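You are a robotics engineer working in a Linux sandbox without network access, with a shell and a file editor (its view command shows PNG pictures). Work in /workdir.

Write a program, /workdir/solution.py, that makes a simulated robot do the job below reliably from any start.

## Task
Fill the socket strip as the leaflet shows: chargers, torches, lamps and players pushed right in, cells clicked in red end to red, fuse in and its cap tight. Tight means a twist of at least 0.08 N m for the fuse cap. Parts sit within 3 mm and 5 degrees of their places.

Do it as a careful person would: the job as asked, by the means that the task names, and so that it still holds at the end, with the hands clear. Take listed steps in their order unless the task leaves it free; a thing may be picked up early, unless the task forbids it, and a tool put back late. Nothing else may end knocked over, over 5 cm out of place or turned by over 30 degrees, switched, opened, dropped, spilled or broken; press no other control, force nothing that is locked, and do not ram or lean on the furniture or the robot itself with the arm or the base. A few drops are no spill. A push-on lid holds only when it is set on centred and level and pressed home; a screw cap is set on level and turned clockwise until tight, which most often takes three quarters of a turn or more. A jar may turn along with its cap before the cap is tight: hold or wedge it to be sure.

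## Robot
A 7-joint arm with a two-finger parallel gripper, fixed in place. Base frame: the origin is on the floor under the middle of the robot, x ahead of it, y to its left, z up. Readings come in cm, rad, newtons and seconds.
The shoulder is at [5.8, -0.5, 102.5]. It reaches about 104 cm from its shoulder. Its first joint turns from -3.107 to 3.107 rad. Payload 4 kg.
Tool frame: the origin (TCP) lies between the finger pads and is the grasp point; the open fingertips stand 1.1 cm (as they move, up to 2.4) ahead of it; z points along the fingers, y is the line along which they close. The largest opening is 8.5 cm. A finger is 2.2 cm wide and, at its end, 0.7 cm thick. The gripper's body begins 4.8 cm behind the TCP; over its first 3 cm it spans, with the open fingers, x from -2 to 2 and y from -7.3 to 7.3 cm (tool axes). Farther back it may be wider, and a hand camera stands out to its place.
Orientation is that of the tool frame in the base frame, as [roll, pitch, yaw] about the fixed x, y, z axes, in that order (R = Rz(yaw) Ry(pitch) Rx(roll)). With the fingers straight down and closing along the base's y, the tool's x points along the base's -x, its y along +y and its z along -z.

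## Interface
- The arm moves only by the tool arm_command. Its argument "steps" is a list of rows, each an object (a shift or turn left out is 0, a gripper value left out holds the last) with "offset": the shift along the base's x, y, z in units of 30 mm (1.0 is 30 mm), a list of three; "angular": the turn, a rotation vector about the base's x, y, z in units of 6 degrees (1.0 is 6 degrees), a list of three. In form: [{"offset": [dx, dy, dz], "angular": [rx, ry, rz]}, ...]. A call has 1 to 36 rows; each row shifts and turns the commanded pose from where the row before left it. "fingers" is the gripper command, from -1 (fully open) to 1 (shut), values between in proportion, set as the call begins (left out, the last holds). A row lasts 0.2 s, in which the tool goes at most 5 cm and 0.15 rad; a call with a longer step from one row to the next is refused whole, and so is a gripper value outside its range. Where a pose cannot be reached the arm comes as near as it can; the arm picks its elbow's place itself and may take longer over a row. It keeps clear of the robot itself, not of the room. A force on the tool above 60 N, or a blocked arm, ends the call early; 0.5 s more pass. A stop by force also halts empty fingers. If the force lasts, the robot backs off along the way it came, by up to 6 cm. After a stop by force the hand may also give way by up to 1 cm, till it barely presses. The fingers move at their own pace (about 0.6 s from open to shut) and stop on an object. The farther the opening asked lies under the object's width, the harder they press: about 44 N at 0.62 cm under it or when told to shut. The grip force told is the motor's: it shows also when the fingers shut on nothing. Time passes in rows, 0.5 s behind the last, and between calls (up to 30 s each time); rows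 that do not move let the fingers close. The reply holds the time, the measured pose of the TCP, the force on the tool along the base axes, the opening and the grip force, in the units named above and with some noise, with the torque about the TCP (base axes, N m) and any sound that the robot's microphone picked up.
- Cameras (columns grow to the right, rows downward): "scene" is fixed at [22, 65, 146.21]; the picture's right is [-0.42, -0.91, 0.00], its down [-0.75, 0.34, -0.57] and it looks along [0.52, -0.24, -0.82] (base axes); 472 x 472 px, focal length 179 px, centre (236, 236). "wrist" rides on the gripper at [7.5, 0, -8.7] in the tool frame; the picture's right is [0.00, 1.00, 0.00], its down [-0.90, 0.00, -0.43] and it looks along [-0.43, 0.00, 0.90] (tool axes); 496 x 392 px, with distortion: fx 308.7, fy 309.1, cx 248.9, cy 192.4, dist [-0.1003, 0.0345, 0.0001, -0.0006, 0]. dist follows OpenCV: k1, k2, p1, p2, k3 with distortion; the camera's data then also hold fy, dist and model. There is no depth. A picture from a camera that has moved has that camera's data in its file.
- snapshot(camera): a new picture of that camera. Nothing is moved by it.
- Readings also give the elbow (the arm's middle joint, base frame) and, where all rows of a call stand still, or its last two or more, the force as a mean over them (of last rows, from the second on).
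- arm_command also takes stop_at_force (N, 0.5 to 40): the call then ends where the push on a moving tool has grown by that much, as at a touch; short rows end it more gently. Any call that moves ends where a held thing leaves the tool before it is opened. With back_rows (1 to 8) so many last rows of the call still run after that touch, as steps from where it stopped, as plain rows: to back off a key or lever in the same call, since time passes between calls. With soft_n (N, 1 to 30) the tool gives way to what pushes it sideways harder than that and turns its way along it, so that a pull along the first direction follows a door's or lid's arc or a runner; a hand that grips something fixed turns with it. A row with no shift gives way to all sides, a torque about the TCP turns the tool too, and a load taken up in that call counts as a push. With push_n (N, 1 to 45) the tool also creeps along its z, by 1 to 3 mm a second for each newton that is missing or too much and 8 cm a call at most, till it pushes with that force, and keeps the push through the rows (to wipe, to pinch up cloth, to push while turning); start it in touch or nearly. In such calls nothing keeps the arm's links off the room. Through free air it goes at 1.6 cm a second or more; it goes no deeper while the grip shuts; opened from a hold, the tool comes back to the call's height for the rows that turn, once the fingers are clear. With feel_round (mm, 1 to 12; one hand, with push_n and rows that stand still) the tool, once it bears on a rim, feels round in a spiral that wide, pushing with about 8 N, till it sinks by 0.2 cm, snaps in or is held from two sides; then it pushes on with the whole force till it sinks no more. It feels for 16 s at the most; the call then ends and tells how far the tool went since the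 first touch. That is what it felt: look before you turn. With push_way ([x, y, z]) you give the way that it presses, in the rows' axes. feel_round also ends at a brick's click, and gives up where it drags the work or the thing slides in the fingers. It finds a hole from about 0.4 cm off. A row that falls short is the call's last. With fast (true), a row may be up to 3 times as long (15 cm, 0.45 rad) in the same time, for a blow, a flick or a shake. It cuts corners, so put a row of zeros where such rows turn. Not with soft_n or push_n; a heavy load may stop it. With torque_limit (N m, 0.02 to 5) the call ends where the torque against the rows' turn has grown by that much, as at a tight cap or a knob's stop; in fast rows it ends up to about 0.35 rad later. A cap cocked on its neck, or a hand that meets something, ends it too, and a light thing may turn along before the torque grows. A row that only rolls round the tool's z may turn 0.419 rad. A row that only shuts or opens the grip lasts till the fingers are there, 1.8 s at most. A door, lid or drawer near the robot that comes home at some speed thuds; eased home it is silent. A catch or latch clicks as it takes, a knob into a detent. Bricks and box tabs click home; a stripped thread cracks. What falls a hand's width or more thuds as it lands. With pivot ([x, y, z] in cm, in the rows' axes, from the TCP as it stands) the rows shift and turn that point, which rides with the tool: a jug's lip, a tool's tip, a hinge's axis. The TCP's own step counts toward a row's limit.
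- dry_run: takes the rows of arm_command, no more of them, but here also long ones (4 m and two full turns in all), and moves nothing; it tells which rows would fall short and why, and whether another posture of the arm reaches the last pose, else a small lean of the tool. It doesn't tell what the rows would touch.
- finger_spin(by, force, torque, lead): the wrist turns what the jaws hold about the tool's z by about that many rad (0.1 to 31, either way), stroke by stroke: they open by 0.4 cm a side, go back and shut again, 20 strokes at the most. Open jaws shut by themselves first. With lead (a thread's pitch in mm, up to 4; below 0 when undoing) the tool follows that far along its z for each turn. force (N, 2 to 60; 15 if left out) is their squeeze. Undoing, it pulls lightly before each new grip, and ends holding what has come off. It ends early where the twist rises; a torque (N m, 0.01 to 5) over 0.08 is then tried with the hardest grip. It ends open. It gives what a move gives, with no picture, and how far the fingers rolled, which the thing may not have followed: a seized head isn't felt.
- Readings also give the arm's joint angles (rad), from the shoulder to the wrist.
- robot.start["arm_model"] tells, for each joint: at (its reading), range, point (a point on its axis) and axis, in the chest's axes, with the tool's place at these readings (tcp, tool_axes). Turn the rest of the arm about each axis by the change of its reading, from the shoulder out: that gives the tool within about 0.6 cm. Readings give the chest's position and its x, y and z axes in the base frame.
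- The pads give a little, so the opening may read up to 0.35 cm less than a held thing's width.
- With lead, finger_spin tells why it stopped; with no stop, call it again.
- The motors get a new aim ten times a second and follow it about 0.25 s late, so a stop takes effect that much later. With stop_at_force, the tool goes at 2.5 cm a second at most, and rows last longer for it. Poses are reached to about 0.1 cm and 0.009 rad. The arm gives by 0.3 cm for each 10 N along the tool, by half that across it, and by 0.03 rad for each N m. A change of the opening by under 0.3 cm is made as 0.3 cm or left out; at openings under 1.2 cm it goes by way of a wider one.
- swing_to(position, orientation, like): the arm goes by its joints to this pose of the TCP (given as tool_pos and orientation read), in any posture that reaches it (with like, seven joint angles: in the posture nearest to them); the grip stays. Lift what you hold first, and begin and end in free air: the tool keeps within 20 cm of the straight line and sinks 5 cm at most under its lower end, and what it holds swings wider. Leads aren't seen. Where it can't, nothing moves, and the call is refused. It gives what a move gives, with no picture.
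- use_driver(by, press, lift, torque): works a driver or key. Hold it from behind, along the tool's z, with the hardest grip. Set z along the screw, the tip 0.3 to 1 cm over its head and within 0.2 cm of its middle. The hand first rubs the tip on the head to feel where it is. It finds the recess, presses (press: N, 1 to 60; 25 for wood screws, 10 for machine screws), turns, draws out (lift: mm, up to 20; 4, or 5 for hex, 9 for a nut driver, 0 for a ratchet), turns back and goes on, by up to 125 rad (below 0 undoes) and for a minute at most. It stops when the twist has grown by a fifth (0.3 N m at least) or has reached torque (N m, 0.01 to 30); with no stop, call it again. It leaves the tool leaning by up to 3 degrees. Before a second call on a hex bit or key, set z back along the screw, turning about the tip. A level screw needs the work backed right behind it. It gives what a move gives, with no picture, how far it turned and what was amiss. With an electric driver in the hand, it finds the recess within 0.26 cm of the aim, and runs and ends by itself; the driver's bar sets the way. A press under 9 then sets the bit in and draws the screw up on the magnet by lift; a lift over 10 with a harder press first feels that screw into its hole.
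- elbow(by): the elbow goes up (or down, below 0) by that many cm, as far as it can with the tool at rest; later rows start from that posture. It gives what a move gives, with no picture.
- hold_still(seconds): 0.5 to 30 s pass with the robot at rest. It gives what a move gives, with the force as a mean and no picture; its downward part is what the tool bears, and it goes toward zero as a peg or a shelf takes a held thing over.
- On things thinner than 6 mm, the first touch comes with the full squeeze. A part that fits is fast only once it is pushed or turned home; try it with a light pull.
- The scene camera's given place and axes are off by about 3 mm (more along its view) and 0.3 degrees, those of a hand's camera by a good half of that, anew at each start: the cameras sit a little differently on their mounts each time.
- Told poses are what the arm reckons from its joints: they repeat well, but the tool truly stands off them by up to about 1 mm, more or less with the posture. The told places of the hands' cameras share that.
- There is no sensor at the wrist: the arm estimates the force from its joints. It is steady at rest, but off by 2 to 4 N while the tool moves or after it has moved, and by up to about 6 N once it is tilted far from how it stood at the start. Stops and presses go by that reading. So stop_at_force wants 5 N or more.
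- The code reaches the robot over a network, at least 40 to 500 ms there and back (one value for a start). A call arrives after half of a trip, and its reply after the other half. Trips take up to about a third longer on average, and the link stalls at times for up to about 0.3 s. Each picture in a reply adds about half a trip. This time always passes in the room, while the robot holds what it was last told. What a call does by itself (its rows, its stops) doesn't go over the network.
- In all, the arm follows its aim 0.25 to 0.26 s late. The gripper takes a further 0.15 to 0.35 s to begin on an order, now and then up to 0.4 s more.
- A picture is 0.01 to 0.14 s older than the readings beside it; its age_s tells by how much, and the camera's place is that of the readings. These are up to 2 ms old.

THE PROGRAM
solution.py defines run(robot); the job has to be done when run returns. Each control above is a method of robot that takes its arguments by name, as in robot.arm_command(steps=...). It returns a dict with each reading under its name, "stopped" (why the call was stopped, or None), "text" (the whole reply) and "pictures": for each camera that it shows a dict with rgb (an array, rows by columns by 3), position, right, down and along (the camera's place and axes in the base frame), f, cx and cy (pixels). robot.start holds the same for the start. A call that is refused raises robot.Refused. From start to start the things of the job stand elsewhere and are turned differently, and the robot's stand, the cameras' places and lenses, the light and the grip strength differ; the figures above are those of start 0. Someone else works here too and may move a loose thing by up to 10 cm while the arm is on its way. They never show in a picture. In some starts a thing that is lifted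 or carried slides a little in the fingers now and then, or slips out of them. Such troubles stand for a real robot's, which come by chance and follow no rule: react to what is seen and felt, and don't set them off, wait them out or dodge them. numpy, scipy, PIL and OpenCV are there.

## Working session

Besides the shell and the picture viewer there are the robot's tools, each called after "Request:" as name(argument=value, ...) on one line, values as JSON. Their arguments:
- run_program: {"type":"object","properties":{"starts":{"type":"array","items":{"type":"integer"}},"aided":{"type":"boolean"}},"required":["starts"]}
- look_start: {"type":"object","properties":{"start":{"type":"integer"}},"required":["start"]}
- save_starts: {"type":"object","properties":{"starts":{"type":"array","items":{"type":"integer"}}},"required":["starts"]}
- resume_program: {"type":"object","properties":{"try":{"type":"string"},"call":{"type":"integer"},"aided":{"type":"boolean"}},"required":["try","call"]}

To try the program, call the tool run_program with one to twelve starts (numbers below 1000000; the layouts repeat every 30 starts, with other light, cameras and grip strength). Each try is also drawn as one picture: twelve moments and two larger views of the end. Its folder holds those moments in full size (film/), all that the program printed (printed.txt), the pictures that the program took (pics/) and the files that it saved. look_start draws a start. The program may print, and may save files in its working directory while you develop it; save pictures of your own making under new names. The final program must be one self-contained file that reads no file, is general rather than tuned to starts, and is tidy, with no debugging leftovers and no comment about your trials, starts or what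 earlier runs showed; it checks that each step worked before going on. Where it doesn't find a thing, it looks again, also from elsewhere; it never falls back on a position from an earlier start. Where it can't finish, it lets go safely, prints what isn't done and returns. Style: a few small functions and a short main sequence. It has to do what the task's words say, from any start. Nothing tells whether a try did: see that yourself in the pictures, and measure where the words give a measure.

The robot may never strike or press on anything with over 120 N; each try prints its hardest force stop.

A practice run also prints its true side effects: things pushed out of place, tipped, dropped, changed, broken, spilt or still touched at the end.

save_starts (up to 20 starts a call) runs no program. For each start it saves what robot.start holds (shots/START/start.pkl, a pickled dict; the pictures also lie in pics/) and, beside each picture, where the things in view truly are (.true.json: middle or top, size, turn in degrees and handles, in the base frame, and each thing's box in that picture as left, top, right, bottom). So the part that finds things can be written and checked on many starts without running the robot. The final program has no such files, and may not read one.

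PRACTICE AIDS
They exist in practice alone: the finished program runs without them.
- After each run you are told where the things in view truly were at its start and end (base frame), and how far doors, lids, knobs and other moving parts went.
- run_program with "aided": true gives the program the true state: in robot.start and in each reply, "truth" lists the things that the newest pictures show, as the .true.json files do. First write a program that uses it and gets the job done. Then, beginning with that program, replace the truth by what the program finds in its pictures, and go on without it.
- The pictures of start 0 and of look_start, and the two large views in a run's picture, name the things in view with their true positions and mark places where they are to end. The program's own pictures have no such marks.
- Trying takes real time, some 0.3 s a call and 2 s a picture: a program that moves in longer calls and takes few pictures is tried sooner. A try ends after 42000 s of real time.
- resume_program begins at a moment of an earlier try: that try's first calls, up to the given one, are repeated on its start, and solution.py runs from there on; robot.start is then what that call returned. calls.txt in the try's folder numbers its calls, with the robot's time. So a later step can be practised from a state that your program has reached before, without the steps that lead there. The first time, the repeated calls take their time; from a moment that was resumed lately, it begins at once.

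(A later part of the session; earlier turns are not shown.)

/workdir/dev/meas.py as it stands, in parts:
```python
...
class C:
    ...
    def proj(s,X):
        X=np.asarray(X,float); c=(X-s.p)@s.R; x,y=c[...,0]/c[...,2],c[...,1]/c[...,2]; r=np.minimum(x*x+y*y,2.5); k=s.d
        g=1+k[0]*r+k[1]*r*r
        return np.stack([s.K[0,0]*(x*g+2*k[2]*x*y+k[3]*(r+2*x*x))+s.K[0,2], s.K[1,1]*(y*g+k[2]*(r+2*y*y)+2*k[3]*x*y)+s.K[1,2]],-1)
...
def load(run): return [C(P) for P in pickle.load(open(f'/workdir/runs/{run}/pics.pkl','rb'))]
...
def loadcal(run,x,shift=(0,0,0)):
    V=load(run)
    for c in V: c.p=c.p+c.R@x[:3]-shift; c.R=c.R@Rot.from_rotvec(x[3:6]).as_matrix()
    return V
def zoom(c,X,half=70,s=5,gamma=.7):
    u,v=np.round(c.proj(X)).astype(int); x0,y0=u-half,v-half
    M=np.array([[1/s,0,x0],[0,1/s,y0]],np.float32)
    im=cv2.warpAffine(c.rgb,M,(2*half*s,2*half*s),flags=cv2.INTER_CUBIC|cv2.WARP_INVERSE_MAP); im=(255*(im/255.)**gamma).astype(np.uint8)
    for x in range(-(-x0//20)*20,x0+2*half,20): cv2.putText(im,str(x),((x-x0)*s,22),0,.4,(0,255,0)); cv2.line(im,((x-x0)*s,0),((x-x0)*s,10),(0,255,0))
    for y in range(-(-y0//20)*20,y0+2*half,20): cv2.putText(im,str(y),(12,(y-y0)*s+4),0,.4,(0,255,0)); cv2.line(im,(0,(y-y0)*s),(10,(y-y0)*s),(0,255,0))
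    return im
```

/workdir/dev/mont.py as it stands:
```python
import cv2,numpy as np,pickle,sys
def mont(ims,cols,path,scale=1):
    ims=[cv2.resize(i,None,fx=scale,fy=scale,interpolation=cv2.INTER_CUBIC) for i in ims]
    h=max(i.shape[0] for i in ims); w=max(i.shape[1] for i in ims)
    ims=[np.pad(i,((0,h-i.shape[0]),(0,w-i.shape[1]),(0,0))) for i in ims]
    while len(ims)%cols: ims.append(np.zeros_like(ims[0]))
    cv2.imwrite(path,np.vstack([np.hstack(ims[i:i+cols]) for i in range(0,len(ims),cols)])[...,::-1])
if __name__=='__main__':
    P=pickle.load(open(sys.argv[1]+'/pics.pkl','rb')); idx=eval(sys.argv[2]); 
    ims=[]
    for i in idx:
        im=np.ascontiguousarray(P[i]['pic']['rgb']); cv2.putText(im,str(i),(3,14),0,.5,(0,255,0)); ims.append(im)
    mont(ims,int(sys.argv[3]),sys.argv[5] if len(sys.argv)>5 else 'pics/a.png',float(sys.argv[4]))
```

Request:
run_program(starts=[0,1,2,3,4,5,6,7,8,9], aided=true)

```text
start 0: the program ran to its end; ended at 49 s after 28 calls; force stops 0; side effects: none; picture: runs/007_start0/film.png
truly, at the start (base frame, cm): fuse middle [55.9, 25.5, 75.1], turned -45.0 degrees; black usb charger middle [44.7, 48.7, 76.7], turned -45.0 degrees; red usb torch middle [29.0, 52.3, 77.1], turned -45.0 degrees; green usb lamp middle [18.4, 62.9, 77.7], turned -45.0 degrees; teal cell charger middle [64.0, 33.7, 76.7], turned -16.0 degrees; rechargeable cell middle [46.9, 37.7, 74.9], turned -45.0 degrees; rechargeable cell middle [43.6, 34.5, 74.9], turned 135.0 degrees; white usb charger middle [30.0, 63.4, 76.7], turned -45.0 degrees; blue usb player middle [32.5, 48.8, 76.9], turned -45.0 degrees; yellow usb torch middle [24.0, 62.2, 73.8], turned -44.0 degrees; purple cell charger middle [37.2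, 56.1, 76.9], turned -45.0 degrees; rechargeable cell middle [52.7, 31.6, 74.9], turned 135.0 degrees; rechargeable cell middle [49.8, 28.6, 74.9], turned -45.0 degrees; grey usb charger middle [52.0, 41.3, 76.7], turned -45.0 degrees; pink usb player middle [36.0, 45.3, 76.9], turned -45.0 degrees; orange usb lamp middle [25.4, 55.9, 77.7], turned -45.0 degrees
truly, at the end (base frame, cm): fuse middle [55.9, 25.5, 75.1], turned -45.0 degrees; black usb charger middle [44.7, 48.7, 76.7], turned -45.0 degrees; red usb torch middle [29.0, 52.3, 77.1], turned -45.0 degrees; green usb lamp middle [18.4, 62.9, 77.7], turned -45.0 degrees; teal cell charger middle [64.0, 33.7, 76.7], turned -16.0 degrees; rechargeable cell middle [46.9, 37.7, 74.9], turned -45.0 degrees; rechargeable cell middle [43.6, 34.5, 74.9], turned 135.0 degrees; white usb charger middle [30.0, 63.4, 76.7], turned -45.0 degrees; blue usb player middle [32.5, 48.8, 76.9], turned -45.0 degrees; yellow usb torch middle [24.0, 62.2, 73.8], turned -44.0 degrees; purple cell charger middle [37.2, 56.1, 76.9], turned -45.0 degrees; rechargeable cell middle [52.7, 31.6, 74.9], turned 135.0 degrees; rechargeable cell middle [49.8, 28.6, 74.9], turned -45.0 degrees; grey usb charger middle [52.0, 41.3, 76.7], turned -45.0 degrees; pink usb player middle [36.0, 45.3, 76.9], turned -45.0 degrees; orange usb lamp middle [25.4, 55.9, 77.7], turned -45.0 degrees

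start 1: the program ran to its end; ended at 55 s after 24 calls; force stops 0; side effects: none; picture: runs/007_start1/film.png
truly, at the start (base frame, cm): fuse middle [62.9, 11.3, 75.1], turned -45.0 degrees; black usb charger middle [51.7, 34.5, 76.7], turned -45.0 degrees; red usb torch middle [36.0, 38.2, 77.1], turned -45.0 degrees; green usb lamp middle [25.4, 48.8, 77.7], turned -45.0 degrees; teal cell charger middle [66.4, 19.9, 76.9], turned -45.0 degrees; rechargeable cell middle [53.9, 23.5, 74.9], turned -45.0 degrees; rechargeable cell middle [50.7, 20.3, 74.9], turned 135.0 degrees; white usb charger middle [37.0, 49.2, 76.7], turned -45.0 degrees; blue usb player middle [39.6, 34.7, 76.9], turned -45.0 degrees; yellow usb torch middle [23.7, 44.7, 73.8], turned 117.0 degrees; purple cell charger middle [44.3, 41.9, 76.9], turned -45.0 degrees; rechargeable cell middle [59.8, 17.4, 74.9], turned 135.0 degrees; rechargeable cell middle [56.8, 14.4, 74.9], turned -45.0 degrees; grey usb charger middle [59.1, 27.2, 76.7], turned -45.0 degrees; pink usb player middle [43.1, 31.1, 76.9], turned -45.0 degrees; orange usb lamp middle [32.5, 41.7, 77.7], turned -45.0 degrees
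truly, at the end (base frame, cm): fuse middle [62.9, 11.3, 75.1], turned -45.0 degrees; black usb charger middle [51.7, 34.5, 76.7], turned -45.0 degrees; red usb torch middle [36.0, 38.2, 77.1], turned -45.0 degrees; green usb lamp middle [25.4, 48.8, 77.7], turned -45.0 degrees; teal cell charger middle [66.4, 19.9, 76.9], turned -45.0 degrees; rechargeable cell middle [50.7, 20.3, 74.9], turned 135.0 degrees; white usb charger middle [37.0, 49.2, 76.7], turned -45.0 degrees; blue usb player middle [39.6, 34.7, 76.9], turned -45.0 degrees; yellow usb torch middle [23.7, 44.7, 73.8], turned 117.0 degrees; purple cell charger middle [44.3, 41.9, 76.9], turned -45.0 degrees; rechargeable cell middle [59.8, 17.4, 74.9], turned 135.0 degrees; rechargeable cell middle [56.8, 14.4, 74.9], turned -45.0 degrees; grey usb charger middle [59.1, 27.2, 76.7], turned -45.0 degrees; pink usb player middle [43.1, 31.1, 76.9], turned -45.0 degrees; orange usb lamp middle [32.5, 41.7, 77.7], turned -45.0 degrees; fuse cap middle [66.6, 0.3, 74.1], turned 45.0 degrees

start 2: the program ran to its end; ended at 65 s after 32 calls; force stops 0; side effects: none; picture: runs/007_start2/film.png
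truly, at the start (base frame, cm): black usb charger middle [41.6, -44.7, 76.7], turned -135.0 degrees; red usb torch middle [43.7, -24.8, 73.8], turned -118.0 degrees; green usb lamp middle [55.9, -18.4, 77.7], turned -135.0 degrees; teal cell charger middle [27.0, -59.3, 76.9], turned -135.0 degrees; rechargeable cell middle [30.6, -46.9, 74.9], turned -135.0 degrees; rechargeable cell middle [27.4, -43.6, 74.9], turned 45.0 degrees; white usb charger middle [63.0, -27.4, 75.4], turned 110.0 degrees; blue usb player middle [41.7, -32.5, 76.9], turned -135.0 degrees; yellow usb torch middle [54.4, -25.3, 73.8], turned -126.0 degrees; purple cell charger middle [49.0, -37.3, 76.9], turned -135.0 degrees; rechargeable cell middle [24.5, -52.7, 74.9], turned 45.0 degrees; rechargeable cell middle [21.5, -49.8, 74.9], turned -135.0 degrees; grey usb charger middle [34.2, -52.0, 76.7], turned -135.0 degrees; pink usb player middle [38.2, -36.1, 76.9], turned -135.0 degrees; orange usb lamp middle [48.8, -25.4, 77.7], turned -135.0 degrees; fuse cap middle [24.8, -74.2, 74.1], turned -90.0 degrees
truly, at the end (base frame, cm): black usb charger middle [41.6, -44.7, 76.7], turned -135.0 degrees; red usb torch middle [43.7, -24.8, 73.8], turned -118.0 degrees; green usb lamp middle [55.9, -18.4, 77.7], turned -135.0 degrees; teal cell charger middle [27.0, -59.3, 76.9], turned -135.0 degrees; rechargeable cell middle [30.6, -46.9, 74.9], turned -135.0 degrees; rechargeable cell middle [27.4, -43.6, 74.9], turned 45.0 degrees; white usb charger middle [63.0, -27.4, 75.4], turned 110.0 degrees; blue usb player middle [41.7, -32.5, 76.9], turned -135.0 degrees; yellow usb torch middle [54.4, -25.3, 73.8], turned -126.0 degrees; purple cell charger middle [49.0, -37.3, 76.9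], turned -135.0 degrees; grey usb charger middle [34.2, -52.0, 76.7], turned -135.0 degrees; pink usb player middle [38.2, -36.1, 76.9], turned -135.0 degrees; orange usb lamp middle [48.8, -25.5, 77.8], turned -131.0 degrees; fuse cap middle [24.8, -74.2, 74.1], turned -90.0 degrees; hanger arm middle [23.1, -81.2, 73.9], turned -45.0 degrees; hanger arm middle [10.7, -68.8, 73.9], turned -45.0 degrees

start 3: the program ran to its end; ended at 60 s after 28 calls; force stops 0; side effects: none; picture: runs/007_start3/film.png
truly, at the start (base frame, cm): black usb charger middle [48.2, 38.0, 76.7], turned -45.0 degrees; red usb torch middle [32.5, 41.7, 77.1], turned -45.0 degrees; green usb lamp middle [21.9, 52.3, 77.7], turned -45.0 degrees; teal cell charger middle [62.9, 23.4, 76.9], turned -45.0 degrees; rechargeable cell middle [50.4, 27.1, 74.9], turned -45.0 degrees; rechargeable cell middle [47.2, 23.9, 74.9], turned 135.0 degrees; white usb charger middle [32.6, 61.4, 75.6], turned -165.0 degrees; blue usb player middle [36.1, 38.2, 76.9], turned -45.0 degrees; yellow usb torch middle [26.5, 39.4, 73.8], turned 130.0 degrees; purple cell charger middle [40.8, 45.5, 76.9], turned -45.0 degrees; rechargeable cell middle [56.3, 21.0, 74.9], turned 135.0 degrees; rechargeable cell middle [53.3, 17.9, 74.9], turned -45.0 degrees; grey usb charger middle [55.6, 30.7, 76.7], turned -45.0 degrees; pink usb player middle [39.6, 34.6, 76.9], turned -45.0 degrees; orange usb lamp middle [29.0, 45.3, 77.7], turned -45.0 degrees; fuse cap middle [60.4, 9.5, 74.9], turned -166.0 degrees
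truly, at the end (base frame, cm): fuse middle [59.4, 14.8, 75.1], turned -45.0 degrees; black usb charger middle [48.2, 38.0, 76.7], turned -45.0 degrees; red usb torch middle [32.5, 41.7, 77.1], turned -45.0 degrees; green usb lamp middle [21.9, 52.3, 77.7], turned -45.0 degrees; teal cell charger middle [62.9, 23.4, 76.9], turned -45.0 degrees; rechargeable cell middle [50.4, 27.1, 74.9], turned -45.0 degrees; rechargeable cell middle [47.2, 23.9, 74.9], turned 135.0 degrees; white usb charger middle [32.6, 61.4, 75.6], turned -165.0 degrees; blue usb player middle [36.1, 38.2, 76.9], turned -45.0 degrees; yellow usb torch middle [26.5, 39.4, 73.8], turned 130.0 degrees; purple cell charger middle [40.8, 45.5, 76.9], turned -45.0 degrees; rechargeable cell middle [56.3, 21.0, 74.9], turned 135.0 degrees; rechargeable cell middle [53.3, 17.9, 74.9], turned -45.0 degrees; grey usb charger middle [55.6, 30.7, 76.7], turned -45.0 degrees; pink usb player middle [39.6, 34.6, 76.9], turned -45.0 degrees; orange usb lamp middle [29.0, 45.3, 77.7], turned -45.0 degrees

start 4: the program ran to its end; ended at 65 s after 32 calls; force stops 0; side effects: none; picture: runs/007_start4/film.png
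truly, at the start (base frame, cm): black usb charger middle [57.7, -6.5, 76.7], turned 4.0 degrees; red usb torch middle [40.9, 3.1, 73.6], turned -154.0 degrees; green usb lamp middle [47.5, 16.5, 77.7], turned -90.0 degrees; teal cell charger middle [56.0, -32.9, 76.9], turned -90.0 degrees; rechargeable cell middle [49.8, -21.5, 74.9], turned -90.0 degrees; rechargeable cell middle [45.3, -22.4, 74.9], turned 92.0 degrees; white usb charger middle [59.2, 19.2, 75.4], turned 166.0 degrees; blue usb player middle [47.5, -3.5, 76.9], turned -90.0 degrees; yellow usb torch middle [51.1, 12.0, 73.8], turned -84.0 degrees; purple cell charger middle [57.8, 1.6, 76.9], turned 25.0 degrees; rechargeable cell middle [49.6, -30.0, 74.9], turned 90.0 degrees; rechargeable cell middle [45.4, -30.0, 74.9], turned -90.0 degrees; grey usb charger middle [56.0, -22.6, 76.7], turned -90.0 degrees; pink usb player middle [47.5, -8.5, 76.9], turned -90.0 degrees; orange usb lamp middle [47.5, 6.5, 77.7], turned -90.0 degrees; fuse cap middle [52.5, -43.9, 74.5], turned 174.0 degrees
truly, at the end (base frame, cm): fuse middle [47.5, -36.5, 75.1], turned -90.0 degrees; black usb charger middle [57.7, -6.5, 76.7], turned 4.0 degrees; red usb torch middle [40.9, 3.1, 73.6], turned -154.0 degrees; green usb lamp middle [47.5, 16.5, 77.7], turned -90.0 degrees; teal cell charger middle [56.0, -32.9, 76.9], turned -90.0 degrees; rechargeable cell middle [49.8, -21.5, 74.9], turned -90.0 degrees; rechargeable cell middle [45.3, -22.4, 74.9], turned 92.0 degrees; white usb charger middle [59.2, 19.2, 75.4], turned 166.0 degrees; blue usb player middle [47.5, -3.5, 76.9], turned -90.0 degrees; yellow usb torch middle [51.1, 12.0, 73.8], turned -84.0 degrees; purple cell charger middle [57.8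, 1.6, 76.9], turned 25.0 degrees; rechargeable cell middle [49.6, -30.0, 74.9], turned 90.0 degrees; rechargeable cell middle [45.4, -30.0, 74.9], turned -90.0 degrees; grey usb charger middle [56.0, -22.6, 76.7], turned -90.0 degrees; pink usb player middle [47.5, -8.5, 76.9], turned -90.0 degrees; orange usb lamp middle [47.5, 6.5, 77.7], turned -90.0 degrees

start 5: the program ran to its end; ended at 68 s after 32 calls; force stops 0; side effects: none; picture: runs/007_start5/film.png
truly, at the start (base frame, cm): fuse middle [59.4, 7.8, 75.1], turned -45.0 degrees; black usb charger middle [48.2, 31.0, 76.7], turned -45.0 degrees; red usb torch middle [29.5, 32.4, 73.8], turned -42.0 degrees; green usb lamp middle [21.9, 45.3, 77.7], turned -45.0 degrees; teal cell charger middle [65.5, 16.6, 76.9], turned 45.0 degrees; rechargeable cell middle [50.4, 20.0, 74.9], turned -45.0 degrees; rechargeable cell middle [47.2, 16.8, 74.9], turned 135.0 degrees; white usb charger middle [24.6, 50.8, 75.6], turned -163.0 degrees; blue usb player middle [36.1, 31.1, 76.9], turned -45.0 degrees; yellow usb torch middle [20.2, 40.2, 74.5], turned -135.0 degrees; purple cell charger middle [40.8, 38.4, 76.9], turned -45.0 degrees; rechargeable cell middle [56.3, 13.9, 74.9], turned 135.0 degrees; rechargeable cell middle [53.3, 10.9, 74.9], turned -45.0 degrees; grey usb charger middle [55.6, 23.6, 76.7], turned -45.0 degrees; pink usb player middle [39.6, 27.6, 76.9], turned -45.0 degrees; orange usb lamp middle [29.0, 38.2, 77.7], turned -45.0 degrees
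truly, at the end (base frame, cm): fuse middle [59.4, 7.8, 75.1], turned -45.0 degrees; black usb charger middle [48.2, 31.0, 76.7], turned -45.0 degrees; red usb torch middle [29.5, 32.4, 73.8], turned -42.0 degrees; green usb lamp middle [21.9, 45.3, 77.7], turned -45.0 degrees; teal cell charger middle [65.5, 16.6, 76.9], turned 45.0 degrees; rechargeable cell middle [50.4, 20.0, 74.9], turned -45.0 degrees; rechargeable cell middle [47.2, 16.8, 74.9], turned 135.0 degrees; white usb charger middle [24.6, 50.8, 75.6], turned -163.0 degrees; blue usb player middle [36.1, 31.1, 76.9], turned -45.0 degrees; yellow usb torch middle [20.2, 40.2, 74.5], turned -135.0 degrees; purple cell charger middle [40.8, 38.4, 76.9], turned -45.0 degrees; rechargeable cell middle [56.3, 13.9, 74.9], turned 135.0 degrees; rechargeable cell middle [53.3, 10.9, 74.9], turned -45.0 degrees; grey usb charger middle [55.6, 23.6, 76.7], turned -45.0 degrees; pink usb player middle [39.6, 27.6, 76.9], turned -45.0 degrees; orange usb lamp middle [29.0, 38.2, 77.7], turned -45.0 degrees

start 6: the program ran to its end; ended at 68 s after 32 calls; force stops 0; side effects: none; picture: runs/007_start6/film.png
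truly, at the start (base frame, cm): fuse middle [66.5, 14.8, 75.1], turned -45.0 degrees; black usb charger middle [55.3, 38.0, 76.7], turned -45.0 degrees; red usb torch middle [36.1, 38.9, 73.8], turned 133.0 degrees; green usb lamp middle [29.0, 52.3, 77.7], turned -45.0 degrees; teal cell charger middle [84.5, 21.0, 75.6], turned 141.0 degrees; rechargeable cell middle [57.5, 27.1, 74.9], turned -45.0 degrees; rechargeable cell middle [54.2, 23.9, 74.9], turned 135.0 degrees; white usb charger middle [40.6, 52.8, 76.7], turned -45.0 degrees; blue usb player middle [43.1, 38.2, 76.9], turned -45.0 degrees; yellow usb torch middle [30.1, 41.8, 73.6], turned -132.0 degrees; purple cell charger middle [47.9, 45.5, 76.9], turned -45.0 degrees; rechargeable cell middle [63.4, 21.0, 74.9], turned 135.0 degrees; rechargeable cell middle [60.4, 17.9, 74.9], turned -45.0 degrees; grey usb charger middle [62.6, 30.7, 76.7], turned -45.0 degrees; pink usb player middle [46.7, 34.6, 76.9], turned -45.0 degrees; orange usb lamp middle [36.1, 45.3, 77.7], turned -45.0 degrees
truly, at the end (base frame, cm): fuse middle [66.5, 14.8, 75.1], turned -45.0 degrees; black usb charger middle [55.3, 38.0, 76.7], turned -45.0 degrees; red usb torch middle [36.1, 38.9, 73.8], turned 133.0 degrees; green usb lamp middle [29.0, 52.3, 77.7], turned -45.0 degrees; teal cell charger middle [84.5, 21.0, 75.6], turned 141.0 degrees; rechargeable cell middle [57.5, 27.1, 74.9], turned -45.0 degrees; rechargeable cell middle [54.2, 23.9, 74.9], turned 135.0 degrees; white usb charger middle [40.6, 52.8, 76.7], turned -45.0 degrees; blue usb player middle [43.1, 38.2, 76.9], turned -45.0 degrees; yellow usb torch middle [30.1, 41.8, 73.6], turned -132.0 degrees; purple cell charger middle [47.9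, 45.5, 76.9], turned -45.0 degrees; rechargeable cell middle [63.4, 21.0, 74.9], turned 135.0 degrees; rechargeable cell middle [60.4, 17.9, 74.9], turned -45.0 degrees; grey usb charger middle [62.6, 30.7, 76.7], turned -45.0 degrees; pink usb player middle [46.7, 34.6, 76.9], turned -45.0 degrees; orange usb lamp middle [36.1, 45.3, 77.7], turned -45.0 degrees
go t 19.3 err [-0.17 -0.65  0.13] [ 0.41 -0.78  2.32] [0.607, 1.318, 0.785, 0.038, -0.768, 1.782, -1.321] [-0.2, -0.2, -0.2] 8.51 None ['row 15 (row 15: joint 4 at its end (1 is at the shoulder); short by 0.8 cm and 0.035 rad)']
go t 27.7 err [-0.44  0.2  -0.07] [ 0.42 -0.65 -1.88] [0.651, 1.323, 0.286, 0.037, -0.291, 1.768, 1.506] [-0.7, 1.1, 1.7] 8.51 None ['row 14 (row 14: joint 4 at its end (1 is at the shoulder); short by 0.5 cm and 0.035 rad)']
go t 46.5 err [ 0.65 -1.75  0.11] [ 20.15  -0.43 -54.77] [0.237, 1.37, 0.522, 0.03, -0.606, 1.531, 1.494] [0.0, 0.2, 0.1] 8.51 None ['row 8 (row 8: joint 4 at its end (1 is at the shoulder); short by 0.3 cm and 0.122 rad)']

start 7: the program ran to its end; ended at 58 s after 28 calls; force stops 0; side effects: none; picture: runs/007_start7/film.png
truly, at the start (base frame, cm): fuse middle [55.9, 4.3, 75.1], turned -45.0 degrees; black usb charger middle [46.3, 25.3, 76.7], turned 168.0 degrees; red usb torch middle [26.1, 28.4, 73.8], turned 139.0 degrees; green usb lamp middle [18.4, 41.7, 77.7], turned -45.0 degrees; teal cell charger middle [59.3, 12.8, 76.9], turned -45.0 degrees; rechargeable cell middle [46.9, 16.5, 74.9], turned -45.0 degrees; rechargeable cell middle [43.6, 13.3, 74.9], turned 135.0 degrees; white usb charger middle [31.6, 43.3, 76.7], turned 27.0 degrees; blue usb player middle [32.5, 27.6, 76.9], turned -45.0 degrees; yellow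 usb torch middle [17.1, 33.5, 73.6], turned -113.0 degrees; purple cell charger middle [37.3, 34.9, 76.9], turned -45.0 degrees; rechargeable cell middle [52.7, 10.4, 74.9], turned 135.0 degrees; rechargeable cell middle [49.8, 7.4, 74.9], turned -45.0 degrees; grey usb charger middle [52.0, 20.1, 76.7], turned -45.0 degrees; pink usb player middle [36.1, 24.1, 76.9], turned -45.0 degrees; orange usb lamp middle [25.4, 34.7, 77.7], turned -45.0 degrees
truly, at the end (base frame, cm): fuse middle [55.9, 4.3, 75.1], turned -45.0 degrees; black usb charger middle [46.3, 25.3, 76.7], turned 168.0 degrees; red usb torch middle [26.1, 28.4, 73.8], turned 139.0 degrees; green usb lamp middle [18.4, 41.7, 77.7], turned -45.0 degrees; teal cell charger middle [59.3, 12.8, 76.9], turned -45.0 degrees; rechargeable cell middle [46.9, 16.5, 74.9], turned -45.0 degrees; rechargeable cell middle [43.6, 13.3, 74.9], turned 135.0 degrees; white usb charger middle [31.6, 43.3, 76.7], turned 27.0 degrees; blue usb player middle [32.5, 27.6, 76.9], turned -45.0 degrees; yellow usb torch middle [17.1, 33.5, 73.6], turned -113.0 degrees; purple cell charger middle [37.3, 34.9, 76.9], turned -45.0 degrees; rechargeable cell middle [52.7, 10.4, 74.9], turned 135.0 degrees; rechargeable cell middle [49.8, 7.4, 74.9], turned -45.0 degrees; grey usb charger middle [52.0, 20.1, 76.7], turned -45.0 degrees; pink usb player middle [36.1, 24.1, 76.9], turned -45.0 degrees; orange usb lamp middle [25.4, 34.7, 77.7], turned -45.0 degrees
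go t 50.3 err [-37.6   36.34  -0.39] [-0.07  0.03 -0.12] [1.7, 0.311, 0.445, 2.534, 0.853, -0.021, -1.194] [-0.8, 2.6, 0.2] 8.53 None ['row 1 (row 1: joint 4 at its end (1 is at the shoulder); short by 1.9 cm and 0.0 rad)']

start 8: the program ran to its end; ended at 43 s after 24 calls; force stops 0; side effects: none; picture: runs/007_start8/film.png
truly, at the start (base frame, cm): black usb charger middle [48.2, 31.0, 76.7], turned -45.0 degrees; red usb torch middle [33.6, 38.9, 73.8], turned 126.0 degrees; green usb lamp middle [21.9, 45.3, 77.7], turned -45.0 degrees; teal cell charger middle [62.9, 16.4, 76.9], turned -45.0 degrees; rechargeable cell middle [50.4, 20.0, 74.9], turned -45.0 degrees; rechargeable cell middle [47.2, 16.8, 74.9], turned 135.0 degrees; white usb charger middle [33.5, 45.7, 76.7], turned -45.0 degrees; blue usb player middle [36.1, 31.1, 76.9], turned -45.0 degrees; yellow usb torch middle [25.4, 41.7, 77.1], turned -45.0 degrees; purple cell charger middle [40.8, 38.4, 76.9], turned -45.0 degrees; rechargeable cell middle [56.3, 13.9, 74.9], turned 135.0 degrees; rechargeable cell middle [52.1, 12.0, 74.9], turned -45.0 degrees; grey usb charger middle [55.6, 23.6, 76.7], turned -45.0 degrees; pink usb player middle [39.6, 27.6, 76.9], turned -45.0 degrees; orange usb lamp middle [29.0, 38.2, 77.7], turned -45.0 degrees; fuse cap middle [58.2, 0.8, 74.3], turned -44.0 degrees
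truly, at the end (base frame, cm): fuse middle [59.4, 7.8, 75.1], turned -45.0 degrees; black usb charger middle [48.2, 31.0, 76.7], turned -45.0 degrees; green usb lamp middle [21.9, 45.3, 77.7], turned -45.0 degrees; teal cell charger middle [62.9, 16.4, 76.9], turned -45.0 degrees; rechargeable cell middle [50.4, 20.0, 74.9], turned -45.0 degrees; rechargeable cell middle [47.2, 16.8, 74.9], turned 135.0 degrees; white usb charger middle [33.5, 45.7, 76.7], turned -45.0 degrees; blue usb player middle [36.1, 31.1, 76.9], turned -45.0 degrees; yellow usb torch middle [25.4, 41.7, 77.1], turned -45.0 degrees; purple cell charger middle [40.8, 38.4, 76.9], turned -45.0 degrees; rechargeable cell middle [56.3, 13.9, 74.9], turned 135.0 degrees; rechargeable cell middle [52.1, 12.0, 74.9], turned -45.0 degrees; grey usb charger middle [55.6, 23.6, 76.7], turned -45.0 degrees; pink usb player middle [39.6, 27.6, 76.9], turned -45.0 degrees; orange usb lamp middle [29.0, 38.2, 77.7], turned -45.0 degrees; fuse cap middle [58.2, 0.8, 74.3], turned -44.0 degrees

start 9: the program ran to its end; ended at 44 s after 24 calls; force stops 0; side effects: none; picture: runs/007_start9/film.png
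truly, at the start (base frame, cm): fuse middle [55.9, 18.4, 75.1], turned -45.0 degrees; black usb charger middle [44.7, 41.6, 76.7], turned -45.0 degrees; red usb torch middle [29.0, 45.3, 77.1], turned -45.0 degrees; green usb lamp middle [18.4, 55.9, 77.7], turned -45.0 degrees; teal cell charger middle [59.3, 26.9, 76.9], turned -45.0 degrees; rechargeable cell middle [46.9, 30.6, 74.9], turned -45.0 degrees; rechargeable cell middle [43.6, 27.4, 74.9], turned 135.0 degrees; white usb charger middle [30.0, 56.3, 76.7], turned -45.0 degrees; blue usb player middle [32.5, 41.7, 76.9], turned -45.0 degrees; yellow usb torch middle [23.4, 56.2, 73.8], turned 125.0 degrees; purple cell charger middle [37.3, 49.0, 76.9], turned -45.0 degrees; rechargeable cell middle [52.8, 24.5, 74.9], turned 135.0 degrees; rechargeable cell middle [49.8, 21.5, 74.9], turned -45.0 degrees; grey usb charger middle [52.0, 34.2, 76.7], turned -45.0 degrees; pink usb player middle [36.1, 38.2, 76.9], turned -45.0 degrees; orange usb lamp middle [25.5, 48.8, 77.7], turned -45.0 degrees
truly, at the end (base frame, cm): fuse middle [55.9, 18.4, 75.1], turned -45.0 degrees; black usb charger middle [44.7, 41.6, 76.7], turned -45.0 degrees; red usb torch middle [29.0, 45.3, 77.1], turned -45.0 degrees; green usb lamp middle [18.4, 55.9, 77.7], turned -45.0 degrees; teal cell charger middle [59.3, 26.9, 76.9], turned -45.0 degrees; rechargeable cell middle [46.9, 30.6, 74.9], turned -45.0 degrees; rechargeable cell middle [43.6, 27.4, 74.9], turned 135.0 degrees; white usb charger middle [30.0, 56.3, 76.7], turned -45.0 degrees; blue usb player middle [32.5, 41.7, 76.9], turned -45.0 degrees; yellow usb torch middle [23.4, 56.2, 73.8], turned 125.0 degrees; purple cell charger middle [37.3, 49.0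, 76.9], turned -45.0 degrees; rechargeable cell middle [52.8, 24.5, 74.9], turned 135.0 degrees; rechargeable cell middle [49.8, 21.5, 74.9], turned -45.0 degrees; grey usb charger middle [52.0, 34.2, 76.7], turned -45.0 degrees; pink usb player middle [36.1, 38.2, 76.9], turned -45.0 degrees; orange usb lamp middle [25.5, 48.8, 77.7], turned -45.0 degrees
```

```bash
cd /workdir; ls runs
```

```text
002_start1
004_start1
005_start1
006_start1
007_start0
007_start1
007_start2
007_start3
007_start4
007_start5
007_start6
007_start7
007_start8
007_start9
```

```bash
cd /workdir
cp solution.py dev/exp_survey.py; cd dev; python3 -c "
from meas import *
ims=[]
for s,names in ((2,['white','cap']),(6,['teal','red']),(5,['white','yellow']),(8,['cap']),(0,['teal']),(4,['cap'])):
    P=pickle.load(open(f'../runs/007_start{s}/pics.pkl','rb'))
    for p in P:
        w=p.get('what','')
        if any(n in w for n in names):
            t=[x for x in p['truth'] if x['name']==w]
            if t: 
                ims.append(zoom(C(p),p['B'].T@(np.array(t[0]['centre'])-p['o']),65,2,.8)); 
mont(ims,6,'../pics/a.png')
"
```

```text
(no output)
```

View /workdir/pics/a.png

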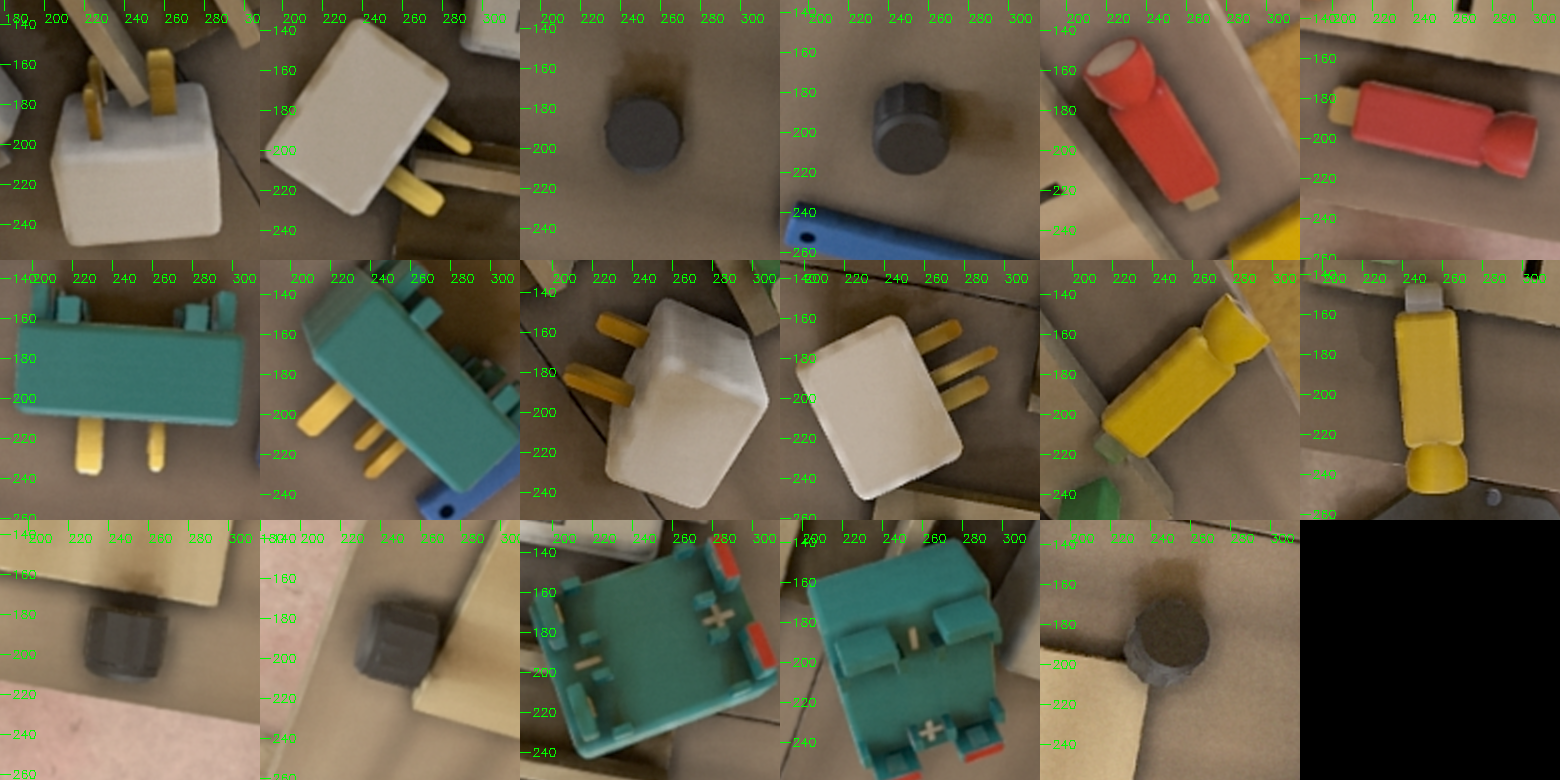

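```bash
mkdir -p /workdir/src; cd /workdir
cat > src/a_geometry.py <<'E'
"""Fill a socket strip as its leaflet shows. Lengths are in cm; poses are 4x4 matrices."""
from functools import cached_property, lru_cache
from itertools import product

import cv2
import numpy as np
from scipy.spatial import ConvexHull
from scipy.spatial.transform import Rotation

# ---------------------------------------------------------------- geometry

X, Y, Z = np.eye(3)
DEG = np.pi / 180


def unit(v):
    return v / np.maximum(np.linalg.norm(v, axis=-1, keepdims=True), 1e-9)


def turn(vector):
    return Rotation.from_rotvec(vector).as_matrix()


def turn_vector(rotation):
    return Rotation.from_matrix(rotation).as_rotvec()


def pose(position=(0, 0, 0), rotation=np.eye(3)):
    """One pose, or a stack of poses."""
    position, rotation = np.asarray(position, float), np.asarray(rotation)
    out = np.zeros(np.broadcast_shapes(position.shape[:-1], rotation.shape[:-2]) + (4, 4))
    out[..., :3, :3], out[..., :3, 3], out[..., 3, 3] = rotation, position, 1
    return out


def spun(axis, degrees):
    return pose(rotation=turn(np.multiply.outer(np.asarray(degrees) * DEG, axis)))


def inverse(p):
    return np.linalg.inv(p)


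def apply(p, points):
    return np.asarray(points) @ p[:3, :3].T + p[:3, 3]


def raised(p, height):
    return pose(Z * height) @ p


def angle(a, b):
    return np.degrees(np.arccos(np.clip(unit(a) @ unit(b), -1, 1)))


def sphere(count):
    z = 1 - (2 * np.arange(count) + 1) / count
    around = np.arange(count) * np.pi * (3 - 5 ** 0.5)
    return np.column_stack([np.sqrt(1 - z * z) * np.cos(around), np.sqrt(1 - z * z) * np.sin(around), z])


def spread(weights, count):
    """Indices drawn evenly in proportion to the weights, and where in its share each draw fell."""
    ends = np.cumsum(weights)
    marks = (np.arange(count) + 0.5) / count * ends[-1]
    index = np.searchsorted(ends, marks)
    return index, (ends[index] - marks) / weights[index]


def box(x, y, size_x, size_y, z0, z1, rounding=0.0):
    signs = np.array(list(product((-1, 1), repeat=3)))
    half = np.array([size_x, size_y, z1 - z0]) / 2 - rounding
    steps = np.arange(4 if rounding else 1) * 30 * DEG
    octant = np.array([[np.cos(a) * np.cos(b), np.sin(a) * np.cos(b), np.sin(b)] for a in steps for b in steps])
    return (signs[:, None] * (half + rounding * octant)).reshape(-1, 3) + [x, y, (z0 + z1) / 2]


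def rod(*rings, x=0.0, y=0.0):
    """A body of revolution through rings of (radius, height)."""
    around = np.arange(20) * 18 * DEG
    return np.array([[x + r * np.cos(a), y + r * np.sin(a), z] for r, z in rings for a in around])


def mark(x, y, size_x, size_y, z):
    return box(x, y, size_x, size_y, z - 0.05, z + 0.005)


class Shape:
    """A thing made of convex solids, each given as (colour, corner points)."""

    def __init__(self, *solids):
        self.solids = solids
        self.hulls = [ConvexHull(points) for _, points in solids]
        planes = [np.unique(hull.equations.round(4), axis=0) for hull in self.hulls]
        self.planes = np.vstack(planes).astype(np.float32)
        self.first = np.cumsum([0] + [len(p) for p in planes[:-1]])
        self.corners = np.vstack([hull.points[hull.vertices] for hull in self.hulls])
        self.middle = (self.corners.min(0) + self.corners.max(0)) / 2
        self.radius = np.linalg.norm(self.corners - self.middle, axis=1).max()

    def distance(self, points):
        """How far the points lie outside the shape at least; negative inside."""
        heights = self.planes[:, :3] @ np.float32(points).T + self.planes[:, 3:]
        return np.maximum.reduceat(heights, self.first).min(0)

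    def hides(self, points, eye):
        """Whether the shape stands between each point and the eye."""
        start = self.planes[:, :3] @ np.float32(points).T + self.planes[:, 3:]
        end = self.planes[:, :3] @ np.float32(eye)[:, None] + self.planes[:, 3:]
        crossing = start / (start - end + np.float32(1e-9))
        enter = np.maximum.reduceat(np.where(start > 0, np.where(end > 0, 1, crossing), 0), self.first)
        leave = np.minimum.reduceat(np.where(end > 0, np.where(start > 0, 0, crossing), 1), self.first)
        return (enter < leave).any(0)

    @cached_property
    def edges(self):
        """Points along all edges: place, direction, the normals on both sides, the solid's number."""
        rows = []
        for number, hull in enumerate(self.hulls):
            face, corner = np.nonzero(hull.neighbors > np.arange(len(hull.neighbors))[:, None])
            a, b = (hull.points[hull.simplices[face, (corner + k) % 3]] for k in (1, 2))
            left, right = hull.equations[face, :3], hull.equations[hull.neighbors[face, corner], :3]
            length = np.linalg.norm(b - a, axis=1) * ((left * right).sum(1) < 0.999)
            i, share = spread(length, int(length.sum() / np.clip(hull.area / 200, 0.15, 0.6)))
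            rows.append((a[i] + (b - a)[i] * share[:, None], unit(b - a)[i], left[i], right[i], np.full(len(i), number)))
        columns = [np.concatenate(c) for c in zip(*rows)]
        outside = self.distance(columns[0] + 0.02 * unit(columns[2] + columns[3])) > 0
        return [c[outside] for c in columns]

    @cached_property
    def skin(self):
        """Points on the outer faces, denser on small solids: place, normal, the solid's number."""
        rng, rows = np.random.default_rng(0), []
        for number, hull in enumerate(self.hulls):
            corners = hull.points[hull.simplices]
            area = np.linalg.norm(np.cross(corners[:, 1] - corners[:, 0], corners[:, 2] - corners[:, 0]), axis=1)
            i, _ = spread(area, int(20 * hull.area ** 0.6) + 10)
            shares = rng.dirichlet([1.5] * 3, len(i))
            rows.append(((corners[i] * shares[..., None]).sum(1), hull.equations[i, :3], np.full(len(i), number)))
        columns = [np.concatenate(c) for c in zip(*rows)]
        outside = self.distance(columns[0] + 0.002 * columns[1]) > 0
        return [c[outside] for c in columns]

    def outline(self, eye):
        """The edge points seen from the eye: place, direction, outward side, the solid's number."""
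        points, along, left, right, number = self.edges
        sight = unit(eye - points)
        front_left, front_right = (sight * left).sum(1) > 0, (sight * right).sum(1) > 0
        sharp = (left * right).sum(1) < 0.5
        i = np.flatnonzero((front_left != front_right) | (front_left & sharp))
        bulge = unit(left[i] + right[i])
        seen = ~self.hides(points[i] + 0.02 * bulge, eye)
        i, bulge = i[seen], bulge[seen]
        side = unit(np.cross(along[i], sight[i]))
        side *= np.where((side * bulge).sum(1) < 0, -1, 1)[:, None]
        return points[i], along[i], side, number[i]

    def faces(self, eye):
        """The skin points seen from the eye: place, how squarely it is seen, the solid's number."""
        points, normals, number = self.skin
        facing = (unit(eye - points) * normals).sum(1)
        i = np.flatnonzero(facing > 0.05)
        i = i[~self.hides(points[i] + 0.002 * normals[i], eye)]
        return points[i], facing[i], number[i]

E
cat > dev/dimfit.py <<'E'
"""fit dimensions of a model to calibrated pictures"""
import sys; sys.path.insert(0,'/workdir/src')
from a_geometry import *
from meas import *
from scipy.spatial import cKDTree
def tobench(V):
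    for c in V: c.p=c.p-[0,0,73]; c.lin=np.sqrt(c.rgb.astype(np.float32))
    return V
def proj_outline(sh,T,c):
    p,al,side,num=sh.outline(apply(inverse(T),c.p)); P=apply(T,p); ok=((P-c.p)@c.R)[:,2]>3
    uv=c.proj(P); t=unit(c.proj(apply(T,p+.01*al))-uv); n=np.c_[-t[:,1],t[:,0]]
    ok&=(uv[:,0]>5)&(uv[:,0]<490)&(uv[:,1]>5)&(uv[:,1]<386)
    if not getattr(c,'nomask',0): ok&=~((uv[:,1]>240)&((uv[:,0]<145)|(uv[:,0]>345)))
    return uv[ok],n[ok],num[ok]
def match(sh,T,c,reach):
    uv,n,num=proj_outline(sh,T,c)
    if len(uv)<3: return np.zeros((0,2)),n[:0],num[:0]
    s=np.arange(-reach-1,reach+1.01,.25); G=(uv[:,None]+s[None,:,None]*n[:,None]).astype(np.float32)
    pr=cv2.remap(c.lin,G[...,0],G[...,1],cv2.INTER_CUBIC); g=np.linalg.norm(pr[:,4:]-pr[:,:-4],axis=2); s=s[2:-2]
    pk=np.zeros_like(g); pk[:,1:-1]=np.where((g[:,1:-1]>=g[:,2:])&(g[:,1:-1]>=g[:,:-2]),g[:,1:-1],0)
    k=(pk*np.exp(-.5*(s/reach)**2)).argmax(1); ok=pk[np.arange(len(k)),k]>.7
    return (uv+s[k,None]*n)[ok],n[ok],num[ok]
def draw(sh,T,c,half=70,s=4):
    X=apply(T,sh.middle); u,v=np.round(c.proj(X)).astype(int); im=zoom(c,X,half,s)
    for q in proj_outline(sh,T,c)[0]: cv2.circle(im,tuple(np.round((q-[u-half,v-half])*s).astype(int)),1,(0,255,0),-1)
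    return im
def fit(build,par,free,groups,reaches=(4,3,2,1.5,1.2)):
    """groups: list of [T, views, mask6]"""
    par=dict(par)
    for reach in reaches:
        sh=build(**par); M=[[match(sh,g[0],c,reach) for c in g[1]] for g in groups]
        def resid(sh,Ts,only=None):
            out=[]
            for gi,(T,g,m) in enumerate(zip(Ts,groups,M)):
                for c,(q,qn,qk) in zip(g[1],m):
                    if not len(q): continue
                    uv,n,num=proj_outline(sh,T,c); f=lambda u,n,k: np.c_[u,6*(n[:,0]**2-n[:,1]**2),12*n[:,0]*n[:,1],k*100]
                    d,i=cKDTree(f(uv,n,num)).query(f(q,qn,qk)); out.append(np.where(d<10,((uv[i]-q)*n[i]).sum(1)*np.sign((n[i]*qn).sum(1)),np.nan))
            return np.concatenate(out)
        Ts=[g[0] for g in groups]; r=resid(sh,Ts); J=[]
        for k in free: J.append((resid(build(**{**par,k:par[k]+.03}),Ts)-r)/.03)
        for gi,g in enumerate(groups):
            for a in range(6):
                if g[2][a]:
                    d=np.zeros(6); d[a]=.03; T2=list(Ts); T2[gi]=pose(d[:3])@Ts[gi]@pose(rotation=turn(Ts[gi][:3,:3].T@d[3:]/3)); J.append((resid(sh,T2)-r)/.03)
        J=np.array(J).T; ok=np.isfinite(J).all(1)&(abs(np.nan_to_num(J))<70).all(1); J=J[ok]; r=r[ok]; x=np.zeros(J.shape[1])
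        for it in range(8):
            w=1/(1+((r+J@x)/(.3*reach))**2); x=-np.linalg.solve(J.T@(J*w[:,None])+20*np.eye(len(x)),J.T@(w*r))
        for k,d in zip(free,x): par[k]+=d
        n=len(free)
        for g in groups:
            d=np.zeros(6); m=np.array(g[2],bool); d[m]=x[n:n+m.sum()]; n+=m.sum(); g[0]=pose(d[:3])@g[0]@pose(rotation=turn(g[0][:3,:3].T@d[3:]/3))
    print(build.__name__,'n',len(r),'med',np.median(abs(r+J@x)).round(2),{k:round(float(par[k]),3) for k in free})
    for g in groups: print('   ',g[0][:3,3].round(2),np.degrees(turn_vector(g[0][:3,:3])).round(1))
    return build(**par),par
V=tobench(loadcal('005_start1',np.load('/workdir/dev/cal5.npy'),(-.1,.1,.04)))
E
cd dev; cat > fit1.py <<'E'
from dimfit import *
def strip(top,u0,u1,w,r,s0,ex,lx,ly,ew,eh,lw,lh,by,bw,bh,f0,ftop,fw,hu,cr,cz,nr,nz,br):
    s=[('white',box((u0+u1)/2,0,u1-u0,w,0,top,r)),('white',box((f0+u0)/2,0,u0-f0,fw,0,ftop,r)),('black',rod((cr,ftop-.1),(cr,cz),x=hu)),('brass',rod((nr,cz-.1),(nr,nz),x=hu)),('hole',rod((br,nz-.05),(br,nz+.005),x=hu))]
    for k in range(5):
        u=s0+8.2*k; s+=[('hole',mark(u+ex,0,ew,eh,top)),('hole',mark(u+lx,ly,lw,lh,top)),('hole',mark(u+lx,-ly,lw,lh,top)),('black',mark(u,by,bw,bh,top))]
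    return Shape(*s)
p=dict(top=4,u0=-19.95,u1=23.65,w=6.4,r=.5,s0=-13.43,ex=1.19,lx=-1.04,ly=1.11,ew=.95,eh=.55,lw=.55,lh=.8,by=-2.24,bw=2.58,bh=.84,f0=-24.75,ftop=3.0,fw=6.4,hu=-22.35,cr=1.2,cz=4.0,nr=.75,nz=4.65,br=.35)
G=[[pose([0,9.5,0]),[V[i] for i in (1,2,3,4,5,6,7,13,14)],[0,1,0,0,0,1]]]
sh,p=fit(strip,p,list(p),G,(5,4,3,2,1.5,1.2))
sh.middle=np.array([-21,0,3]); ims=[draw(sh,G[0][0],V[i],60,4) for i in (1,3,14)]
def usb(h,sx,sy,r,px,pw,ph,bx,by,bw,bh):
    return Shape(('white',box(0,0,sx,sy,0,h,r)),*[('hole',mark(s*px,0,pw,ph,h)) for s in (-1,1)],*[('blue',mark(s*bx,by,bw,bh,h)) for s in (-1,1)])
p=dict(h=3.6,sx=5.2,sy=4.8,r=.4,px=1.4,pw=.62,ph=1.38,bx=1.4,by=-1.56,bw=1.48,bh=.78)
G=[[pose([-20.7,0,3]),[V[i] for i in (3,10,12,13,14,15)],[1,1,1,0,0,1]],[pose([0,0,3]),[V[i] for i in (4,7,9,11,19)],[1,1,1,0,0,1]]]
sh,p=fit(usb,p,list(p),G); ims+=[draw(sh,G[0][0],V[12],60,4)]
def cellch(h,sx,sy,r,by,wx,wt,ww,wz,px,py,pl,pt,pz):
    s=[('purple',box(0,0,sx,sy,0,h,r))]
    for y in (-by,by):
        s+=[('purple',box(x,y,wt,ww,h-.2,wz)) for x in (-wx,wx)]
        s+=[('purple',box(x,y+d,pl,pt,h-.2,pz)) for x in (-px,px) for d in (-py,py)]
    return Shape(*s)
p=dict(h=2.6,sx=6.8,sy=5.2,r=.3,by=1.5,wx=2.85,wt=.5,ww=1.5,wz=4.0,px=1.9,py=.9,pl=.6,pt=.3,pz=3.6)
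G=[[pose([-10.35,0,3]),[V[i] for i in (8,9,10,11,19)],[1,1,1,0,0,1]],[pose([20.7,0,3]),[V[i] for i in (25,5,6)],[1,1,1,0,0,1]]]
sh,p=fit(cellch,p,list(p),G); ims+=[draw(sh,G[0][0],V[11],80,3),draw(sh,G[1][0],V[25],80,3)]
mont(ims,3,'../pics/a.png')
E
time python3 fit1.py
```

```text
strip n 1772 med 0.18 {'top': 4.003, 'u0': -19.928, 'u1': 23.848, 'w': 6.436, 'r': 0.519, 's0': -13.43, 'ex': 1.183, 'lx': -1.038, 'ly': 1.112, 'ew': 0.905, 'eh': 0.511, 'lw': 0.511, 'lh': 0.757, 'by': -2.248, 'bw': 2.584, 'bh': 0.882, 'f0': -25.154, 'ftop': 3.131, 'fw': 6.602, 'hu': -22.325, 'cr': 1.201, 'cz': 3.95, 'nr': 0.716, 'nz': 4.57, 'br': 0.343}
    [0.  9.5 0. ] [0. 0. 0.]
usb n 1338 med 0.34 {'h': 3.675, 'sx': 5.194, 'sy': 4.801, 'r': 0.407, 'px': 1.398, 'pw': 0.561, 'ph': 1.349, 'bx': 1.398, 'by': -1.56, 'bw': 1.458, 'bh': 0.781}
    [-2.072e+01 -2.000e-02  2.950e+00] [ 0.  0. -0.]
    [ 0.08 -0.03  2.92] [0.  0.  0.9]
cellch n 2602 med 0.42 {'h': 2.729, 'sx': 6.786, 'sy': 5.183, 'r': 0.194, 'by': 1.491, 'wx': 2.813, 'wt': 0.485, 'ww': 1.545, 'wz': 3.947, 'px': 1.896, 'py': 0.895, 'pl': 0.584, 'pt': 0.274, 'pz': 3.497}
    [-10.42  -0.02   3.03] [0.  0.  0.2]
    [20.77  0.    3.02] [ 0.  0. -0.]
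real	0m12.864s
user	0m23.804s
sys	0m0.312s
```

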